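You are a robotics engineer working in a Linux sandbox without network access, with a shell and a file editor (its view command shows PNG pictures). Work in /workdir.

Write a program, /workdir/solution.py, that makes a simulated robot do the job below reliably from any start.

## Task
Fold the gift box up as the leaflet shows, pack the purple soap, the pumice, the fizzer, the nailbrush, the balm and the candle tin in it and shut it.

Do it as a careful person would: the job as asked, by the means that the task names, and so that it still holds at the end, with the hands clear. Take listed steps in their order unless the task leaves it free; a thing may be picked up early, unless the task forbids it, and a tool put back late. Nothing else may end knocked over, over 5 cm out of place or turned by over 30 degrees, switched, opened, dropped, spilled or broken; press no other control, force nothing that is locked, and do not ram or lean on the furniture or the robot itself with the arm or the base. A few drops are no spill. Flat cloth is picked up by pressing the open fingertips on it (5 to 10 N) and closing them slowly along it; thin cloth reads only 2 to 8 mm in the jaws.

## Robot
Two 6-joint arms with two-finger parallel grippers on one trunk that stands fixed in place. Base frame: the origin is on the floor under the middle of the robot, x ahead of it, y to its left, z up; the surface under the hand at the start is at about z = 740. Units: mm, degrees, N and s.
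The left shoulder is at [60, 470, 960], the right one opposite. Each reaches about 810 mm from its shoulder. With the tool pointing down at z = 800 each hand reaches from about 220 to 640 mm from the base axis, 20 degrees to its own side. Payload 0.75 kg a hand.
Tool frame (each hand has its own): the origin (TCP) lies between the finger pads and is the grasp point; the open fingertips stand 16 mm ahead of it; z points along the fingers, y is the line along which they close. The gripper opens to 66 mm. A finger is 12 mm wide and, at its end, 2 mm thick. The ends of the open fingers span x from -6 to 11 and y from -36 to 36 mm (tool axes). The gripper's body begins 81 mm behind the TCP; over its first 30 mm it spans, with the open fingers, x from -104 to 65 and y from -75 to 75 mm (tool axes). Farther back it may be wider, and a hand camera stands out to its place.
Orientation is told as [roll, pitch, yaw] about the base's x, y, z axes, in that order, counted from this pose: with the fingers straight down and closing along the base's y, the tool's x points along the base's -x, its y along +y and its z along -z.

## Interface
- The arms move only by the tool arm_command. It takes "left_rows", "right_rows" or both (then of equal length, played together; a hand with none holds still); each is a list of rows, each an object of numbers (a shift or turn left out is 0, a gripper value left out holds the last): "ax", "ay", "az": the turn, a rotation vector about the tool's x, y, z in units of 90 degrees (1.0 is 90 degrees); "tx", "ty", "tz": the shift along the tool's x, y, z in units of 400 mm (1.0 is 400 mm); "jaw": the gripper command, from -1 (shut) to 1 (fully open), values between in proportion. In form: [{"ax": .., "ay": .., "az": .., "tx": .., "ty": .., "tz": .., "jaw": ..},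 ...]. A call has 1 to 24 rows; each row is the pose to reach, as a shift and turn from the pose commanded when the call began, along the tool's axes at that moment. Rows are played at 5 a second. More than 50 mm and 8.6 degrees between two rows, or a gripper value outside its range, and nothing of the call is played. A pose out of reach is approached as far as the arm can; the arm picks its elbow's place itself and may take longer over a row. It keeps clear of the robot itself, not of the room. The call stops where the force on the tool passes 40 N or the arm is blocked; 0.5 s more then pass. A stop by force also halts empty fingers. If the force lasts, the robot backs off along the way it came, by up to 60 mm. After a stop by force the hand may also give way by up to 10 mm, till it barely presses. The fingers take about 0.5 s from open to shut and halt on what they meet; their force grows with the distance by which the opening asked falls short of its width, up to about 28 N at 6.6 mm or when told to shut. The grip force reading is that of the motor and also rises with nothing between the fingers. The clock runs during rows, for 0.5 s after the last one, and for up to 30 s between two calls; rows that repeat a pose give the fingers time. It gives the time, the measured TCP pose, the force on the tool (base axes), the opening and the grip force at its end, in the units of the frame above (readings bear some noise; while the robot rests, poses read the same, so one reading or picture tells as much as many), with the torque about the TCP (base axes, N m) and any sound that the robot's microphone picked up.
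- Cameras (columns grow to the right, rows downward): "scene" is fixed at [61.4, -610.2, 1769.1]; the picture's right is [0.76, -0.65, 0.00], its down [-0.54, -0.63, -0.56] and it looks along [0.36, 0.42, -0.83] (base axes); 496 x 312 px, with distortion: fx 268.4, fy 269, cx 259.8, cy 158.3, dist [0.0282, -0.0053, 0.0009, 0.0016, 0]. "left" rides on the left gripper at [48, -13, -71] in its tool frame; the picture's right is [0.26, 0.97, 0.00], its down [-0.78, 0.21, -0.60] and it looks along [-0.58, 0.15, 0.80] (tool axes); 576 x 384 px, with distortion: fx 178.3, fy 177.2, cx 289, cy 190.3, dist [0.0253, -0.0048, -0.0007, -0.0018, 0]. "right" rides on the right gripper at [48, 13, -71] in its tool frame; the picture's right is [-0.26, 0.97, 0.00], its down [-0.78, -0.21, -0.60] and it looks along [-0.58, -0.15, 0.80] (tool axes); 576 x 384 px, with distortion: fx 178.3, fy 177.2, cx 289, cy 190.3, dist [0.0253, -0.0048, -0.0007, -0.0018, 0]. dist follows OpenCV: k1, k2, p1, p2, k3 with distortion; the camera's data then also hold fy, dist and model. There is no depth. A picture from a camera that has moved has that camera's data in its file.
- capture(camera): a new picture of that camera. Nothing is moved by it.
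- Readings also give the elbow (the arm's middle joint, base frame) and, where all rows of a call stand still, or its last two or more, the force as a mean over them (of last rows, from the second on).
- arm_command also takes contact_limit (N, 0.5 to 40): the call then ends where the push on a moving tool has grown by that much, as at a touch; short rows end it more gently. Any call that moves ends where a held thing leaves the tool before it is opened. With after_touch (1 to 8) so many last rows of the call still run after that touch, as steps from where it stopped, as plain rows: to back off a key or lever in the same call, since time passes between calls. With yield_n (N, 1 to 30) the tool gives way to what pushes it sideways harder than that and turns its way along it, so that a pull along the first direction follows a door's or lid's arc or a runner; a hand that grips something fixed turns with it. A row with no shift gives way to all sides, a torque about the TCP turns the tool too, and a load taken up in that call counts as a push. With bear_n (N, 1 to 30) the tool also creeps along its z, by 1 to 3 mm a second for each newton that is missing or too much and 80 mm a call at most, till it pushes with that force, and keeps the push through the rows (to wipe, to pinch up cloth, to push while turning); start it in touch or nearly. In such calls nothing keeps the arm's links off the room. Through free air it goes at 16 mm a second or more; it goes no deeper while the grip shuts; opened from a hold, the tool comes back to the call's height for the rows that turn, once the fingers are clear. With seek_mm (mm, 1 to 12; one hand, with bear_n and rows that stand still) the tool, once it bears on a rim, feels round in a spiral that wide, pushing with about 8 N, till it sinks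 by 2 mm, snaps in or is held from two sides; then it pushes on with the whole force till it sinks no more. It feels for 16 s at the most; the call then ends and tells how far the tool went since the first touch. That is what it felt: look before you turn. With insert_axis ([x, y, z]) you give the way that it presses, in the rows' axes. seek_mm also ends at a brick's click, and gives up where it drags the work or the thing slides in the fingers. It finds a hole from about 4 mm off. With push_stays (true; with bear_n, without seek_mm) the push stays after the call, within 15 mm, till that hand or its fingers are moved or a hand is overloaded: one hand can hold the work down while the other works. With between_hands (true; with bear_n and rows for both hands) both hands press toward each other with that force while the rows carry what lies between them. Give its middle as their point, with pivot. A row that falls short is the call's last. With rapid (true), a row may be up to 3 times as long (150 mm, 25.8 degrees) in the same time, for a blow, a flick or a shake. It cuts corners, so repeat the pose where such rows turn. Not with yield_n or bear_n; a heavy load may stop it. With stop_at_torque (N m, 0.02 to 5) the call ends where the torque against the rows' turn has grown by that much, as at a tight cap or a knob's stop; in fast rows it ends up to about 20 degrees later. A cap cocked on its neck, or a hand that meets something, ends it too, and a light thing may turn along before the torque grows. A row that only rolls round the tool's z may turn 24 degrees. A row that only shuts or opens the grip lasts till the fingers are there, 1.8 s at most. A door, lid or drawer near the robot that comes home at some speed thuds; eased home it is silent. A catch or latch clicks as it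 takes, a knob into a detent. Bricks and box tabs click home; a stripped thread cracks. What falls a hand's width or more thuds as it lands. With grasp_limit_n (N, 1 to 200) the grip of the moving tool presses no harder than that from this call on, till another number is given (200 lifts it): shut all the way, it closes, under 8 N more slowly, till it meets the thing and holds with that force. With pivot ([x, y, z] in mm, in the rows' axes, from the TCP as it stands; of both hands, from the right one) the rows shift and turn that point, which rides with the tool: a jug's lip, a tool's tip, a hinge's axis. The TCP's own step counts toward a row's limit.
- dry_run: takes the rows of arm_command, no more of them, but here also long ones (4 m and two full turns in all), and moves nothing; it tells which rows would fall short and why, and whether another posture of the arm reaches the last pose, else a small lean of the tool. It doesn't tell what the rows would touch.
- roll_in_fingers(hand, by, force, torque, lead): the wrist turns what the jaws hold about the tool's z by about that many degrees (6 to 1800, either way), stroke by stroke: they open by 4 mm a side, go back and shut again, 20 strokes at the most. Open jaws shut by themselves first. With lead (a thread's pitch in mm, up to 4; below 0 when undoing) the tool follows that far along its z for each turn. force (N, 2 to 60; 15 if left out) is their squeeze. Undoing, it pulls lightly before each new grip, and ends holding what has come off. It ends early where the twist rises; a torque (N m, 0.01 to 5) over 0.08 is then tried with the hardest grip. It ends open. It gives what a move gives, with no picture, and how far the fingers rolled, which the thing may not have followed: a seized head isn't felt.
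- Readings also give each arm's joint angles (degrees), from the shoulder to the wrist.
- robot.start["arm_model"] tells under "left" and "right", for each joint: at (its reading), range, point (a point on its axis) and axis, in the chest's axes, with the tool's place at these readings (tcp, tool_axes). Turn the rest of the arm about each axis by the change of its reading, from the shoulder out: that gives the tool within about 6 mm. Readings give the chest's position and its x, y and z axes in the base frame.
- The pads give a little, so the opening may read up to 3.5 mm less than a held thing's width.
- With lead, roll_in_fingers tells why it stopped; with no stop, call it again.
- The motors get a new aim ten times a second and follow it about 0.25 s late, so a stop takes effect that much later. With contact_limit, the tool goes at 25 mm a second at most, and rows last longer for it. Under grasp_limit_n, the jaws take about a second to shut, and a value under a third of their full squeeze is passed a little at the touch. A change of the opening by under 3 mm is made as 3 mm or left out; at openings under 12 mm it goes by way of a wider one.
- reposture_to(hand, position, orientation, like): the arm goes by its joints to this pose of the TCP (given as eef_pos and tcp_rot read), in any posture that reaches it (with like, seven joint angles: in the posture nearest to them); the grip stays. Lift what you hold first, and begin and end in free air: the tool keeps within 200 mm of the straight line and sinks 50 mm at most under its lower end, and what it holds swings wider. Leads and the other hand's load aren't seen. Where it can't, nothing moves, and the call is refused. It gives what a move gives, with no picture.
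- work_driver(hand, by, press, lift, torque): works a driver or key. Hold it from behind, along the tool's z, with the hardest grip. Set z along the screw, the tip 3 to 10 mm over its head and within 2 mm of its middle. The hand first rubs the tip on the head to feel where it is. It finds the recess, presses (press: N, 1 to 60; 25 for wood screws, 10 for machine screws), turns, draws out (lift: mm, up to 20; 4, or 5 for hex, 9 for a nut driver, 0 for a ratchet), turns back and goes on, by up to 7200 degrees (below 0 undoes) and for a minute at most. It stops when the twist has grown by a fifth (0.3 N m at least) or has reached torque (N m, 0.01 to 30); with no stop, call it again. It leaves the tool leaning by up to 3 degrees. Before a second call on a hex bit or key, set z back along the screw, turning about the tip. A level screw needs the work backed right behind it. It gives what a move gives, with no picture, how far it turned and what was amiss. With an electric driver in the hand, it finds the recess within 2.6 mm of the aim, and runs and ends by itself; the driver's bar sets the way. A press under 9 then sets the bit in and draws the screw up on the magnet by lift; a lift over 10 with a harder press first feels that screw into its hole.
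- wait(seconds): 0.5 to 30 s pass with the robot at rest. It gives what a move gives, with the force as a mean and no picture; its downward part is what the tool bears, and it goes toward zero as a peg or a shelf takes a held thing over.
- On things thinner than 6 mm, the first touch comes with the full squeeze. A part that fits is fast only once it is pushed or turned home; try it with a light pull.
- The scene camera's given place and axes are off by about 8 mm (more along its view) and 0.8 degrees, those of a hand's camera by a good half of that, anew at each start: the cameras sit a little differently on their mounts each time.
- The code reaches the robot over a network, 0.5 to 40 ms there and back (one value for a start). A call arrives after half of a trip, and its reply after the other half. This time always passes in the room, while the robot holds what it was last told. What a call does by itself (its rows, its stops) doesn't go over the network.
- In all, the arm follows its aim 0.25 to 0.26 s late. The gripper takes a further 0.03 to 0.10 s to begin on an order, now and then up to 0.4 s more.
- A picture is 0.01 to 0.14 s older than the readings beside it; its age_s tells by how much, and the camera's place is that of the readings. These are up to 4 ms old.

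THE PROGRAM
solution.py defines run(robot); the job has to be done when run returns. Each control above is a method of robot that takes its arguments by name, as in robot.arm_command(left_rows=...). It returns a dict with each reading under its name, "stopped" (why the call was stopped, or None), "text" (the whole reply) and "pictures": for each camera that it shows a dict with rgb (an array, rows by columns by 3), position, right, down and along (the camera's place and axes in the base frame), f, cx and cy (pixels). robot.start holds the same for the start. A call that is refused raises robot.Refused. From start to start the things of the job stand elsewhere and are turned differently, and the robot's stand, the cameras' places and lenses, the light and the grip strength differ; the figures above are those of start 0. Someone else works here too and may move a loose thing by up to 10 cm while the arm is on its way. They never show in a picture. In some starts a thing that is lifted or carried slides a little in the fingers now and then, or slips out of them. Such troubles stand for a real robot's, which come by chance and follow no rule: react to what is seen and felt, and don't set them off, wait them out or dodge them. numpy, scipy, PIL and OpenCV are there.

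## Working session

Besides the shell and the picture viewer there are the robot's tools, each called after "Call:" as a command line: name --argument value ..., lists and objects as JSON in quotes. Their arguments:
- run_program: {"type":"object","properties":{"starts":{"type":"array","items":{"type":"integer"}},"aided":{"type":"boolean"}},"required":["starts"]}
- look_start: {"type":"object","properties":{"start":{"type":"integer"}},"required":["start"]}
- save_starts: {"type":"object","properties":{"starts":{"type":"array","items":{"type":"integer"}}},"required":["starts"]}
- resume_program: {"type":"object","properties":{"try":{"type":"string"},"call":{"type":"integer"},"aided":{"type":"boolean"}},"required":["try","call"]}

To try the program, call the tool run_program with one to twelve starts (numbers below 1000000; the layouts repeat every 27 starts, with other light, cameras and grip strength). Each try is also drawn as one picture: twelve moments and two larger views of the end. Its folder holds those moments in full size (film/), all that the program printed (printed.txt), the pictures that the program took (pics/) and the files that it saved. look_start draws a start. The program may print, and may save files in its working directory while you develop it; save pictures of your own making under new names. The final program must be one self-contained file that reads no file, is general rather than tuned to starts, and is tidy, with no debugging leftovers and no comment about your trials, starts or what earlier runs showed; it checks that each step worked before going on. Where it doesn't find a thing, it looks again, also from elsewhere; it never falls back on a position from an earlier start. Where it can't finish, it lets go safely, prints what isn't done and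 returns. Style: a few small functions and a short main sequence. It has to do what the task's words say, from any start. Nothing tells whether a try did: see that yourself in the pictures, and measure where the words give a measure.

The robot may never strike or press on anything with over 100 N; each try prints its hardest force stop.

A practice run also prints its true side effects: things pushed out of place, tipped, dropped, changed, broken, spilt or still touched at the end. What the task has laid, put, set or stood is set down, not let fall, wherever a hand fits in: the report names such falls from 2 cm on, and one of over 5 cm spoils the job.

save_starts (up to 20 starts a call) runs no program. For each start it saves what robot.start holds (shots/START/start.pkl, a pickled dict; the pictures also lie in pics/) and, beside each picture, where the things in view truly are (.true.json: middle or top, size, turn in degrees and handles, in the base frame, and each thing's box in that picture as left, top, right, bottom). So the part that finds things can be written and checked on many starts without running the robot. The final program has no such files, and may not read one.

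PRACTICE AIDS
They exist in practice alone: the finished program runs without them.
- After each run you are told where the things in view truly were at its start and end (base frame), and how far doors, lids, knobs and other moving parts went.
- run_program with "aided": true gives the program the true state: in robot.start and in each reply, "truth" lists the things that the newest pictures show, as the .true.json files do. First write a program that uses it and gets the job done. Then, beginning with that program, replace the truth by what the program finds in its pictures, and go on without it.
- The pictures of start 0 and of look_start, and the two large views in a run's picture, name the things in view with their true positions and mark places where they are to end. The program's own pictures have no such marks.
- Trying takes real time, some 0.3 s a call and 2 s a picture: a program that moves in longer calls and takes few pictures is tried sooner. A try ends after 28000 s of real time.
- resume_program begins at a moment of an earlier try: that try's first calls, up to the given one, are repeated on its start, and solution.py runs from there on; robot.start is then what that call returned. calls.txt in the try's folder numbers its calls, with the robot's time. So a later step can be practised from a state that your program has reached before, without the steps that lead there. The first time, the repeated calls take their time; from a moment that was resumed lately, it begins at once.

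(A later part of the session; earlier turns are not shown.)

```bash
cd /workdir; ls; wc -l src/*.py dev.py fake.py; cat src/a_geometry.py src/b_arm.py
```

```text
__pycache__
cal1.py
cal2.py
dev.py
dev0.py
ex.py
fake.py
feas.py
flatfit.py
geo.py
id1.py
id2.py
kin.py
lay.py
lib_dev.py
mot.py
old
pics
post.py
post2.py
post3.py
runs
see.py
shape1.py
shape2.py
shots
solution.py
src
start0
stiff.py
stiff2.py
t1.py
t10.py
t11.py
t12.py
t13.py
t14.py
t15.py
t2.py
t3.py
t4.py
t5.py
t6.py
t7.py
t8.py
t9.py
tr.py
v
vw.py
   79 src/a_geometry.py
  378 src/b_arm.py
   72 src/c_box.py
  375 src/d_sight.py
   98 src/e_look.py
  410 src/f_fold.py
  155 src/g_pack.py
  132 src/h_main.py
   99 dev.py
   68 fake.py
 1866 total
import itertools
import re
from collections import namedtuple

import cv2
import numpy as np
from scipy.spatial import ConvexHull, cKDTree
from scipy.spatial.transform import Rotation

# ---------------------------------------------------------------- geometry

TABLE = 740.0
DOWN = np.diag([-1.0, 1.0, -1.0])
ZERO = np.zeros(3)


def rx(a):
    c, s = np.cos(np.radians(a)), np.sin(np.radians(a))
    return np.array([[1, 0, 0], [0, c, -s], [0, s, c]])


def ry(a):
    c, s = np.cos(np.radians(a)), np.sin(np.radians(a))
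    return np.array([[c, 0, s], [0, 1, 0], [-s, 0, c]])


def rz(a):
    c, s = np.cos(np.radians(a)), np.sin(np.radians(a))
    return np.array([[c, -s, 0], [s, c, 0], [0, 0, 1]])


def pose(R=np.eye(3), p=ZERO):
    T = np.eye(4)
    T[:3, :3], T[:3, 3] = R, p
    return T


def on_table(x, y, yaw):
    return pose(rz(yaw), (x, y, TABLE))


def inv(T):
    return pose(T[:3, :3].T, -T[:3, :3].T @ T[:3, 3])


def tf(T, points):
    return np.asarray(points, float) @ T[:3, :3].T + T[:3, 3]


def twist(x):
    return pose(Rotation.from_rotvec(x[3:6], degrees=True).as_matrix(), x[:3])


def untwist(T):
    return np.r_[T[:3, 3], Rotation.from_matrix(T[:3, :3]).as_rotvec(degrees=True)]


def between(A, B, f):
    return pose((A @ twist(untwist(inv(A) @ B) * f))[:3, :3], A[:3, 3] + (B[:3, 3] - A[:3, 3]) * f)


def raised(T, height):
    return pose(p=(0, 0, height)) @ T


def heading(v):
    return np.degrees(np.arctan2(v[1], v[0]))


def wrapped(angle, period=360):
    return (angle + period / 2) % period - period / 2


def unit(v):
    return v / (np.linalg.norm(v, axis=-1, keepdims=True) + 1e-9)


def down(force):
    return np.array([0, 0, -float(force)])

# ---------------------------------------------------------------- the arms

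SIGN = {"left": -1, "right": 1}
OTHER = {"left": "right", "right": "left"}
UPPER_ARM, FOREARM, HAND = np.array([59.55, 0, 300]), 300.0, 199.75
LOW, HIGH = np.array([-173, -102, 22, -173, -103, -173]), np.array([173, 69, 176, 173, 124, 173])
STIFFNESS = np.array([1.1, 4.2, 4.3, 1.0, 3.5, 0.6])        # N m a degree
SAG = np.array([0, 0.14, 0.11, 0.3, 0.3, 0])                # degrees a N m of weight
PLAY = np.array([0.1, 0.05, 0.2, 0.18, 0.22, 0.12])         # degrees lost to friction
PLAY_LOADED = np.array([0, 0.09, 0.06, 0, 0, 0])            # more of it for each N m
FLEX = np.array([0, 0, 0.3, -0.3, -0.2, 0])                 # degrees a N m that the motors do not see
PARKED = np.array([12, -14, 108])                           # shoulder and elbow, out of the way
OPEN = 66.0


def shoulder(side):
    return np.array([60, -470.0 * SIGN[side], 960])


def chain(side, q):
    """The tool's pose, and a point on each joint's axis with that axis."""
    s, root = SIGN[side], shoulder(side)
    R1 = rz(s * q[0])
    elbow = root + R1 @ ry(q[1]) @ UPPER_ARM
    R3 = R1 @ ry(q[1] + q[2])
    wrist = elbow + R3[:, 2] * FOREARM
    R4 = R3 @ rz(s * q[3])
    R6 = R4 @ ry(q[4]) @ rz(s * q[5])
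    axes = [[0, 0, s], R1[:, 1], R1[:, 1], s * R3[:, 2], R4[:, 1], s * R6[:, 2]]
    return pose(R6, wrist + R6[:, 2] * HAND), np.array([root, root, elbow, wrist, wrist, wrist]), np.array(axes)


def fk(side, q):
    return chain(side, q)[0]


def ik(side, T):
    """Joint angles with the elbow up; an arm that is too short comes out stretched."""
    s, w = SIGN[side], T[:3, 3] - T[:3, 2] * HAND - shoulder(side)
    upper, kink = np.linalg.norm(UPPER_ARM), heading(UPPER_ARM[[2, 0]])
    d = min(np.linalg.norm(w), upper + FOREARM - 1e-6)
    rise = np.degrees(np.arccos((upper ** 2 + d ** 2 - FOREARM ** 2) / (2 * upper * d)))
    q1 = heading([w[2], np.hypot(w[0], w[1])]) - rise - kink
    q2 = 180 + kink - np.degrees(np.arccos((upper ** 2 + FOREARM ** 2 - d ** 2) / (2 * upper * FOREARM)))
    M = (rz(heading(w)) @ ry(q1 + q2)).T @ T[:3, :3]
    q4 = np.degrees(np.arccos(np.clip(M[2, 2], -1, 1)))
    return np.array([s * heading(w), q1, q2, s * heading(M[:2, 2]), q4, s * heading([-M[2, 0], M[2, 1]])])


def gravity(side, q):
    """The torque of the arm's own weight in each joint."""
    T, points, axes = chain(side, q)
    masses = [(2, 0.8, (points[1] + 2 * points[2]) / 3), (3, 0.75, (points[2] + points[3]) / 2),
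              (6, 1.0, points[3] + 95 * T[:3, 2] - 15 * T[:3, 0])]
    torque = np.zeros(6)
    for n, mass, centre in masses:
        d = centre - points[:n]
        torque[:n] += mass * 9.81e-3 * (axes[:n, 1] * d[:, 0] - axes[:n, 0] * d[:, 1])
    return torque


def fingertip(finger=0, width=0.0):
    """The end of the +y or -y finger, or the point between the two, in the tool's frame."""
    return np.array([3.4, finger * (width / 2 + 0.5), 16])


def tool_at(point, R, tip=fingertip()):
    return pose(R, np.asarray(point, float) - R @ tip)


def solid(*corners):
    grids = [np.linspace(a, b, int((b - a) / 14) + 2) for a, b in zip(corners[::2], corners[1::2])]
    return np.array(list(itertools.product(*grids)))


GRIPPER_BODY = np.concatenate([solid(-22, 22, -75, 75, -94, -74), solid(-33, 33, -75, 75, -99, -94),
                               solid(-113, -38, -23, 23, -128, -100), solid(22, 64, -25, 25, -92, -66),
                               solid(-32, 32, -30, 30, -225, -130)[::2]])
FINGER = np.concatenate([solid(-2, 8, 0, 2, 14, 16), solid(-14, 18, 3, 13, -12, -11), solid(-26, 27, 6, 25, -60, -38)])


def hand_points(width):
    finger = FINGER + [0, width / 2, 0]
    return np.concatenate([GRIPPER_BODY, finger, finger * [1, -1, 1]])


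class Trouble(Exception):
    """A step could not be carried through."""


class NoRoom(Trouble):
    """No hand can do a step where its object now lies."""


class Arm:
    """One soft arm: what it reads, what it was told, and how that differs from where it is."""

    def __init__(self, side):
        self.side = side
        self.offset, self.flex, self.mount = np.zeros(6), FLEX, np.eye(4)
        self.way = np.zeros(6)
        self.jaw, self.load = OPEN, np.zeros((0, 3))

    def resting(self):
        """The command that holds the arm where it is: about what the robot puts in force at a stop."""
        return fk(self.side, self.q - SAG * gravity(self.side, self.q))

    def rebase(self):
        self.told, self.adrift = self.resting(), True
        self.aim, self.bias, self.way = self.q, np.zeros(6), np.zeros(6)

    def true_pose(self, q):
        return fk(self.side, q + self.offset + self.flex * gravity(self.side, q))

    def now(self):
        return self.true_pose(self.q)

    def goal(self):
        return self.true_pose(self.aim)

    def joints_for(self, T):
        q = ik(self.side, T)
        return q - self.offset - self.flex * gravity(self.side, q)

    def reaches(self, T):
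        q = self.joints_for(T)
        return (q > LOW).all() and (q < HIGH).all()

    def solve(self, T):
        if not self.reaches(T):
            raise Trouble("out of the %s arm's reach" % self.side)
        return self.joints_for(T)

    def compliance(self, q, tip):
        """How far each joint gives for a force that the tip exerts."""
        T, points, axes = chain(self.side, q)
        return np.cross(axes, (tf(T, tip) - points) / 1e3) / STIFFNESS[:, None]

    def line(self, stations, step=12, tip=fingertip()):
        """Rows (joint angles and their lead) along straight lines through poses or (pose, force) pairs."""
        A, lead, rows = self.goal(), self.bias, []
        for station in stations:
            B, force = station if isinstance(station, tuple) else (station, ZERO)
            new_lead = self.compliance(self.solve(B), tip) @ force
            d = untwist(inv(A) @ B)
            n = int(max(np.linalg.norm(d[:3]) / step, np.linalg.norm(d[3:]) / 4, abs(new_lead - lead).max() / 1.2)) + 1
            rows += [np.r_[self.solve(between(A, B, k / n)), lead + (new_lead - lead) * k / n] for k in range(1, n + 1)]
            A, lead = B, new_lead
        return rows

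    def swing(self, postures):
        """Rows that lead by the joints through these postures."""
        rows = []
        for a, b in zip([self.aim] + postures, postures):
            qs = np.linspace(a, b, 40)
            poses = [fk(self.side, q) for q in qs]
            steps = np.array([untwist(inv(A) @ B) for A, B in zip(poses, poses[1:])])
            pace = np.maximum(np.linalg.norm(steps[:, :3], axis=1) / 42, np.linalg.norm(steps[:, 3:], axis=1) / 7.4)
            time = np.r_[0, np.cumsum(pace + 1e-9)]
            for t in np.linspace(0, time[-1], int(time[-1] + 0.99) + 1)[1:]:
                rows.append(np.r_[a + (b - a) * np.interp(t, time, np.linspace(0, 1, 40)), np.zeros(6)])
        return rows

    def command(self):
        weight = gravity(self.side, self.aim)
        return fk(self.side, self.aim + self.bias - SAG * weight + self.way * (PLAY + PLAY_LOADED * abs(weight)))

    def commands(self, rows):
        """The poses to order so that the arm, sagging and sticking as it does, follows the rows."""
        poses, pace = [], 0
        for row in rows:
            change = np.where(abs(row[:6] - self.aim) > 0.01, row[:6] - self.aim, row[6:] - self.bias)
            way = np.where(abs(change) > 0.01, np.sign(change), self.way)
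            turning = (way != self.way)[1:3]
            poses += poses[-1:] * 2 * int((turning & (pace > 0.3)).any())
            self.way, pace = way, abs(change[1:3])
            if turning.any():
                poses.append(self.command())
            self.aim, self.bias = row[:6], row[6:]
            poses.append(self.command())
        return poses or [self.told]


def camera_pose(shot):
    return pose(np.array([shot["right"], shot["down"], shot["along"]]).T, shot["position"])


class Rig:
    """The two arms."""

    def __init__(self, robot):
        self.robot = robot
        self.arms = {side: Arm(side) for side in SIGN}
        self.table, self.ceiling, self.clicks = None, 110, 0
        self.read(robot.start)
        for side, arm in self.arms.items():
            arm.rebase()
            arm.seat = inv(arm.measured) @ camera_pose(robot.start["pictures"][side])

    def read(self, reply):
        for side, arm in self.arms.items():
            R = Rotation.from_euler("xyz", reply[side + "_tcp_rot"], degrees=True).as_matrix() @ DOWN
            arm.measured = pose(R, reply[side + "_eef_pos"])
            q = np.delete(reply[side + "_joint angles"], 2)
            arm.q = q + np.clip(ik(side, arm.measured) - q, -0.2, 0.2)
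            arm.width = reply[side + "_width"]
        self.clicks += sum(heard.count("click") for heard in re.findall("heard:.*", reply.get("text", "")))
        self.reply = reply

    def anchor(self):
        """Rows count from the commanded pose, which no reading tells: so name it outright, in free air."""
        for side, arm in self.arms.items():
            if arm.adrift:
                arm.told, arm.adrift = arm.command(), False
                turn = Rotation.from_matrix(arm.told[:3, :3] @ DOWN).as_euler("xyz", degrees=True)
                self.read(self.robot.reposture_to(hand=side, position=arm.told[:3, 3].tolist(), orientation=turn.tolist(),
                                                  like=np.insert(arm.aim, 2, 0).tolist()))

    def move(self, jaw=None, limit=None, **paths):
        """Play the rows of one arm or of both together; a list of jaw widths is spread over the rows."""
        orders = {side: self.arms[side].commands(rows) for side, rows in paths.items()}
        first, count = 0, max(map(len, orders.values()))
        while first < count:
            call = {"grasp_limit_n": limit} if limit else {}
            for side, poses in orders.items():
                arm, rows = self.arms[side], []
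                widths = np.atleast_1d((jaw or {}).get(side, arm.jaw))
                for k in range(first, min(first + 24, count)):
                    T = poses[min(k, len(poses) - 1)]
                    step = untwist(inv(arm.told) @ T) / np.repeat([400, 90], 3)
                    arm.jaw = float(np.interp(k + 1, np.linspace(0, count, len(widths)), widths))
                    rows.append(dict(zip(("tx", "ty", "tz", "ax", "ay", "az"), step.tolist()), jaw=arm.jaw / 33 - 1))
                arm.told, call[side + "_rows"] = T, rows
            self.read(self.robot.arm_command(**call))
            stop = self.reply["stopped"] or ("a move fell short" if "short" in self.reply["text"] else "")
            slip = re.search(r"row (\d+).*held thing left", stop)
            if stop and not slip:
                for arm in self.arms.values():
                    arm.rebase()
                raise Trouble(stop)
            first += int(slip[1]) if slip else 24
            for side in paths if slip else ():
                note("slip", stop)
                self.arms[side].told, self.arms[side].adrift = self.arms[side].resting(), True

    def follow(self, side, stations, step=12, tip=fingertip(), jaw=None, limit=None):
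        self.move(jaw=None if jaw is None else {side: jaw}, limit=limit,
                  **{side: self.arms[side].line(stations, step, tip)})

    def land(self, side, T, tip, press, jaw=None):
        """Come down on the card and press; gives how much higher than thought it lies."""
        self.follow(side, [raised(T, 10), T, (T, down(10))], 12, tip, jaw, limit=200)
        level = np.clip(tf(self.arms[side].now(), tip)[2] - tf(T, tip)[2], -6, 6)
        self.follow(side, [(raised(T, level), down(press)) if press else raised(T, level + 1)], 12, tip)
        return level

    def wait(self, seconds):
        self.read(self.robot.wait(seconds=seconds))

    def rise(self, jaw=None):
        """Lift the hands that are low straight up, side by side, till the fingertips are over the box."""
        lifts = {side: TABLE + self.ceiling - tf(arm.goal(), fingertip())[2] for side, arm in self.arms.items()}
        paths = {}
        for side, arm in self.arms.items():
            T = arm.goal()
            fit = [h for h in np.linspace(0, max(lifts.values()), 6) if arm.reaches(raised(T, h))]
            if lifts[side] > 5 and fit:
                paths[side] = arm.line([raised(T, min(10, max(fit))), raised(T, max(fit))], 35)
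        if paths:
            self.move(jaw=jaw, **paths)

    def free(self):
        """After a mishap: ease the grip, and back each low hand out, the way it points or else upward or homeward."""
        for side, arm in self.arms.items():
            T = arm.goal()
            ways = [T @ pose(p=(0, 0, -60)), raised(T, 60), pose(p=(-20, -50 * SIGN[side], 30)) @ T]
            for way in ways if T[2, 3] < TABLE + self.ceiling + 30 else []:
                try:
                    self.follow(side, [arm.goal()] * 3, jaw=[min(OPEN, arm.width + 14)])
                    self.follow(side, [way], 15)
                    break
                except Trouble as trouble:
                    note("free", side, trouble)
            arm.load = arm.load[:0]

    def is_clear(self, paths):
        """Whether two hands can follow these rows without coming lower or nearer to anything than they must."""
        swept = []
        for side, rows in paths.items():
            arm = self.arms[side]
            points = np.array([tf(arm.true_pose(row[:6]), hand_points(OPEN)[::2]) for row in [arm.aim, *rows]])
            room = np.minimum(points[..., 2].min(1) - TABLE - self.ceiling, self.gap(points).min(1) - 40)
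            if room.min() < min(0, room[0], room[-1]) - 6:
                return False
            swept.append(points.reshape(-1, 3))
        return np.isinf(cKDTree(swept[0]).query(swept[1], distance_upper_bound=60)[0]).all()

    def gap(self, points):
        return self.table.gap(points) if self.table else np.full(points.shape[:-1], 100)

    def travel(self, jaw=None, **goals):
        """Bring hands to poses in free air, if need be by way of their own sides; a hand with no goal is parked."""
        self.rise()
        self.anchor()
        ends = {side: arm.solve(goals[side]) if side in goals else np.r_[PARKED, arm.aim[3:]] for side, arm in self.arms.items()}
        if not self.is_clear({side: arm.swing([ends[side]]) for side, arm in self.arms.items()}):
            self.move(**{side: arm.swing([np.r_[PARKED, arm.aim[3:]], np.r_[PARKED, ends[side][3:]]])
                         for side, arm in self.arms.items()})
        self.move(jaw=jaw, limit=200, **{side: arm.swing([ends[side]]) for side, arm in self.arms.items()})


# ---------------------------------------------------------------- choosing postures


def natural_turns(side, point, tilts=(0, 12, 24, 36)):
    """Ways to point the fingers at a spot from above, each with what it costs."""
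    az = heading(np.asarray(point) - shoulder(side))
    return [(rz(az + swing) @ ry(-tilt) @ DOWN @ rz(roll), 0.2 * tilt) for tilt in tilts
            for swing in ((-30, 0, 30, 60 * SIGN[side]) if tilt else (0,)) for roll in range(-165, 180, 30)]


def straddling(az, lean=0, tilt=0, flip=1):
    """Fingers down and closing along that heading; the hand leans that way, and the `flip` finger is behind."""
    return rz(az + 90) @ rx(lean) @ ry(-tilt) @ DOWN @ rz(0 if flip > 0 else 180)


def slack(rig, side, poses, floor):
    """About how many mm are left, on a way through poses, to the joints' ends, the robot's body, the leaflet and a floor."""
    arm, room, last = rig.arms[side], 30, None
    for T in poses:
        room = min(room, 603 - np.linalg.norm(T[:3, 3] - T[:3, 2] * HAND - shoulder(side)))
        if room < 0:
            break
        q, body = ik(side, T) - arm.offset, tf(T, GRIPPER_BODY)
        room = min(room, 3 * (HIGH - q).min(), 3 * (q - LOW)[[3, 5]].min(), 2 * (q[4] - 10),
                   np.maximum(body[:, 0] - 178, body[:, 2] - 835).min(), body[:, 2].min() - TABLE - floor,
                   rig.gap(body).min() - 10, 30 if last is None else 170 - abs(q - last).max())
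        last = q
    return room


def ranked(rig, side, options):
    """The options (poses, cost, jaw width, floor, result) that the hand can take, the roomiest first."""
    rated = [(slack(rig, side, poses, floor), cost, poses, width, result) for poses, cost, width, floor, result in options]
    return sorted((r for r in rated if r[0] > 3), key=lambda r: r[1] - r[0])


def choose(rig, options):
    """The hand and the result of the roomiest option; `options` lists them for a hand."""
    best = [(r[0] - r[1], side, r[4]) for side in SIGN for r in ranked(rig, side, options(side))[:1]]
    if not best:
        raise NoRoom("no hand gets there")
    note("score", [(round(b[0]), b[1]) for b in best])
    return max(best, key=lambda b: b[0])[1:]


def choose_pair(rig, work, hold):
    """The working hand and the results of one option for each hand that keep well apart."""
    best = (-np.inf, -1)
    for side in SIGN:
        lists = [[(room, cost, np.concatenate([tf(T, hand_points(width)) for T in poses]), result)
                  for room, cost, poses, width, result in ranked(rig, hand, options(hand))]
                 for hand, options in ((side, work), (OTHER[side], hold))]
        for start in lists[0][:12:3] if lists[1] else []:
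            picks = [start, None]
            for k in (1, 0, 1):
                room, cost, points, _ = picks[1 - k]
                tree = cKDTree(points)
                gaps = [tree.query(r[2], distance_upper_bound=52)[0].min() - 22 for r in lists[k]]
                scores = [min(gap, room, r[0]) + 0.3 * (min(gap, 30) + room + r[0]) - cost - r[1] - 99 * (gap < 0)
                          for gap, r in zip(gaps, lists[k])]
                picks[k] = lists[k][int(np.argmax(scores))]
            best = max(best, (max(scores), gaps[int(np.argmax(scores))], side, picks), key=lambda b: b[0])
    if best[1] < 0:
        raise NoRoom("the two hands find no room")
    note("%s gap %.0f room %.0f %.0f" % (best[2], best[1], best[3][0][0], best[3][1][0]))
    return best[2], best[3][0][3], best[3][1][3]
```

```bash
cd /workdir; cat src/c_box.py src/e_look.py
```

```text
# ---------------------------------------------------------------- the box

# Box frame: x across the blank, y toward the lid, z up; the origin is under the middle of the floor.
# A panel has a parent, the middle of its crease, the heading away from that crease, and its outline when flat.
CARD = 3.0


def both_halves(half):
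    return half + [(-x, y) for x, y in half[::-1]]


PANELS = {
    "floor": (None, (0, 0), 0, both_halves([(86.5, -91.5), (86.5, 91.5)])),
    "front": ("floor", (0, -91.5), -90, both_halves([(89, -142.5), (86.5, -91.5)])),
    "rim": ("front", (0, -142.5), -90, both_halves([(84.6, -149.4), (84.6, -142.5)])),
    "inner": ("rim", (0, -149.4), -90, both_halves(
        [(31, -199.3), (32, -202.3), (65, -202.3), (66, -199.3), (83, -199.3), (84.6, -149.4)])),
    "back": ("floor", (0, 91.5), 90, both_halves([(86.5, 91.5), (88, 142.5)])),
    "lid": ("back", (0, 142.5), 90, both_halves([(82, 142.5), (82, 315.6)])),
    "flap": ("lid", (0, 315.6), 90, both_halves([(77, 315.6), (66, 358)])),
}
for mark, s in (("+", 1), ("-", -1)):
    WING = [(82, 148.5), (100, 155.5), (110, 167), (118, 180), (124.5, 195), (124.5, 293), (82, 310)]
    EAR = [(90, 88.3), (135.7, 88.3), (135.7, 128), (127, 146.3), (90, 146.3)]
    PANELS["side" + mark] = ("floor", (86.5 * s, 0), 90 - 90 * s,
                             [(x * s, y) for x, y in [(86.5, -88.3), (137.7, -88.3), (137.7, 88.3), (86.5, 88.3)]])
    PANELS["wing" + mark] = ("lid", (82 * s, 245), 90 - 90 * s, [(x * s, y) for x, y in WING])
    PANELS["back ear" + mark] = ("side" + mark, (113 * s, 88.3), 90, [(x * s, y) for x, y in EAR])
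    PANELS["front ear" + mark] = ("side" + mark, (113 * s, -88.3), -90, [(x * s, -y) for x, y in EAR])


def flat_crease(name):
    """A frame on the crease of the flat blank, with x away from the crease."""
    return pose(rz(PANELS[name][2]), (*PANELS[name][1], CARD / 2))


def reach_of(name):
    """How far the middle of a panel's edge is from its crease."""
    return tf(inv(flat_crease(name)), [(x, y, 0) for x, y in PANELS[name][3]])[:, 0].max() - 3 * (name == "inner")


class Box:
    """Where the box lies and how far each crease is bent."""

    def __init__(self, place):
        self.place = place
        self.angle = dict.fromkeys(PANELS, 0.0)

    def altered(self, angles=(), place=None):
        other = Box(self.place if place is None else place)
        other.angle = {**self.angle, **dict(angles)}
        return other

    def panel(self, name):
        """Carries a point of the flat blank to where it is now."""
        if name == "floor":
            return self.place
        return self.crease(name) @ pose(ry(-self.angle[name])) @ inv(flat_crease(name))

    def crease(self, name):
        return self.panel(PANELS[name][0]) @ flat_crease(name)

    def corners(self):
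        return [tf(self.panel(name), [(x, y, CARD / 2) for x, y in PANELS[name][3]]) for name in PANELS]

    def point(self, x, y, z):
        return tf(self.place, (x, y, z))

    def yaw(self):
        return heading(self.place[:3, 0])


# ---------------------------------------------------------------- looking

# A view: the spot looked at (its y toward the hand's own side), the hand's tilt, swing and roll, and its distance.
WIDE_VIEWS = [((260, 400), 0, 0, 0, 230), ((450, 420), 0, 0, -5, 230), ((620, 300), 25, 0, 10, 245), ((400, 250), 0, 0, 55, 230)]
LOW_VIEWS = [((300, 130), 0, 0, -35, 150), ((400, 70), 25, -20, 60, 230), ((420, 170), 25, 50, 10, 170), ((400, 170), 10, 0, 130, 170)]


def viewing(side, spot, tilt, swing, roll, distance):
    s = -SIGN[side]
    point = np.array([spot[0], spot[1] * s, TABLE])
    R = rz(heading(point - shoulder(side)) + swing * s) @ ry(-tilt) @ DOWN @ rz(roll * s)
    return pose(R, point - distance * R[:, 2])


class Job:
    """The robot, and all that it knows of the box and the things."""

    def __init__(self, robot):
        self.rig, self.box = Rig(robot), Box(on_table(0, 0, 0))
        self.belief = Belief(self.rig, self.box)
        self.items, self.halves, self.creases, self.guesses, self.wary = {}, {}, [], [{}], True

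    def pictures(self, views):
        """Take both hands from view to view, for as long as pictures are wanted."""
        for view in views:
            self.rig.travel(jaw=dict.fromkeys(SIGN, OPEN), **{side: viewing(side, *view) for side in SIGN})
            self.rig.wait(0.5)
            for side in SIGN:
                yield Picture(self.rig, side)

    def box_views(self):
        low = LOW_VIEWS if self.rig.ceiling < 130 else []
        return low[:1] + WIDE_VIEWS[::-3] + low[1:]

    def survey(self):
        """Learn how the cameras sit from the hands' own fingers; then find the box, the leaflet and the things."""
        for picture in self.pictures(WIDE_VIEWS[1::-1]):
            self.belief.fit(picture, fingers=True)
        pictures = list(self.pictures(WIDE_VIEWS + LOW_VIEWS))
        if not self.locate_box(pictures[::-1]):
            raise Trouble("the box is not to be seen")
        card = tf(self.box.place, solid(-75, 75, -180, 340, CARD, CARD))
        for arm in self.rig.arms.values():
            plans = [picture.plan(picture.rgb, card) for picture in pictures if picture.arm is arm]
            arm.card_hue = np.median(np.concatenate([hue_of(rgb[clear > 0.9]) for rgb, clear in plans]), 0)
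        self.rig.table = Table(pictures, self.box)
        for name in ITEMS:
            self.spot(name, pictures)

    def locate_box(self, pictures):
        self.box.place = find_box(pictures, self.box)
        self.belief.loosen(25, {})
        return sum(self.belief.fit(picture, self.guesses) for picture in pictures) > 1

    def expect(self, creases, *outcomes):
        """Note which creases the next moves work on, and how they may come out besides as they are."""
        self.creases, self.guesses = creases, [{}] + [dict(zip(creases, angles)) for angles in outcomes]

    def check(self, side):
        """Look once more from close by; a box that is not where it was calls for a new plan."""
        self.belief.loosen(4, dict.fromkeys(self.creases[:1], 2))
        self.belief.fit(Picture(self.rig, side))
        if self.belief.baffled and self.wary:
            self.wary = False
            raise Trouble("the box does not lie as it did")

    def review(self):
        """Look at the box after work on it until all is sure: from where the hands are, then from elsewhere."""
        self.rig.rise()
        self.belief.loosen(14, {**{name: 2 for name in NAMES if self.box.angle[name] > 5}, **dict.fromkeys(self.creases, 9)})
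        near = [side for side, arm in self.rig.arms.items() if abs(arm.aim[:3] - PARKED).max() > 1]
        pictures, seen = [], False
        for picture in itertools.chain((Picture(self.rig, side) for side in near), self.pictures(self.box_views())):
            pictures.append(picture)
            seen |= self.belief.fit(picture, self.guesses)
            if seen and self.belief.is_sure(self.creases[:1]):
                break
        if not (seen or self.locate_box(pictures[::-1])):
            raise Trouble("the box is not to be seen")
        self.rig.ceiling = max(110, max(corners[:, 2].max() for corners in self.box.corners()) - TABLE + 40)
        self.expect([])

    def spot(self, name, pictures):
        """Note where a thing shows best in these pictures; tells whether it shows."""
        others = [place[:2, 3] for other, place in self.items.items() if other != name]
        for score, place in sorted((find_item(picture, name, self.rig.table) for picture in pictures), key=lambda s: -s[0]):
            note("spot", name, score, place)
            if score > 0.55 and all(np.linalg.norm(place[:2, 3] - other) > 20 for other in others):
                self.items[name] = place
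                return True
        return False

    def seek(self, name):
        """Look for a thing from one view after the other."""
        self.items.pop(name, None)
        if not any(self.spot(name, [picture]) for picture in self.pictures(WIDE_VIEWS + self.box_views()[:1])):
            raise Trouble("the %s is not to be seen" % name)
```

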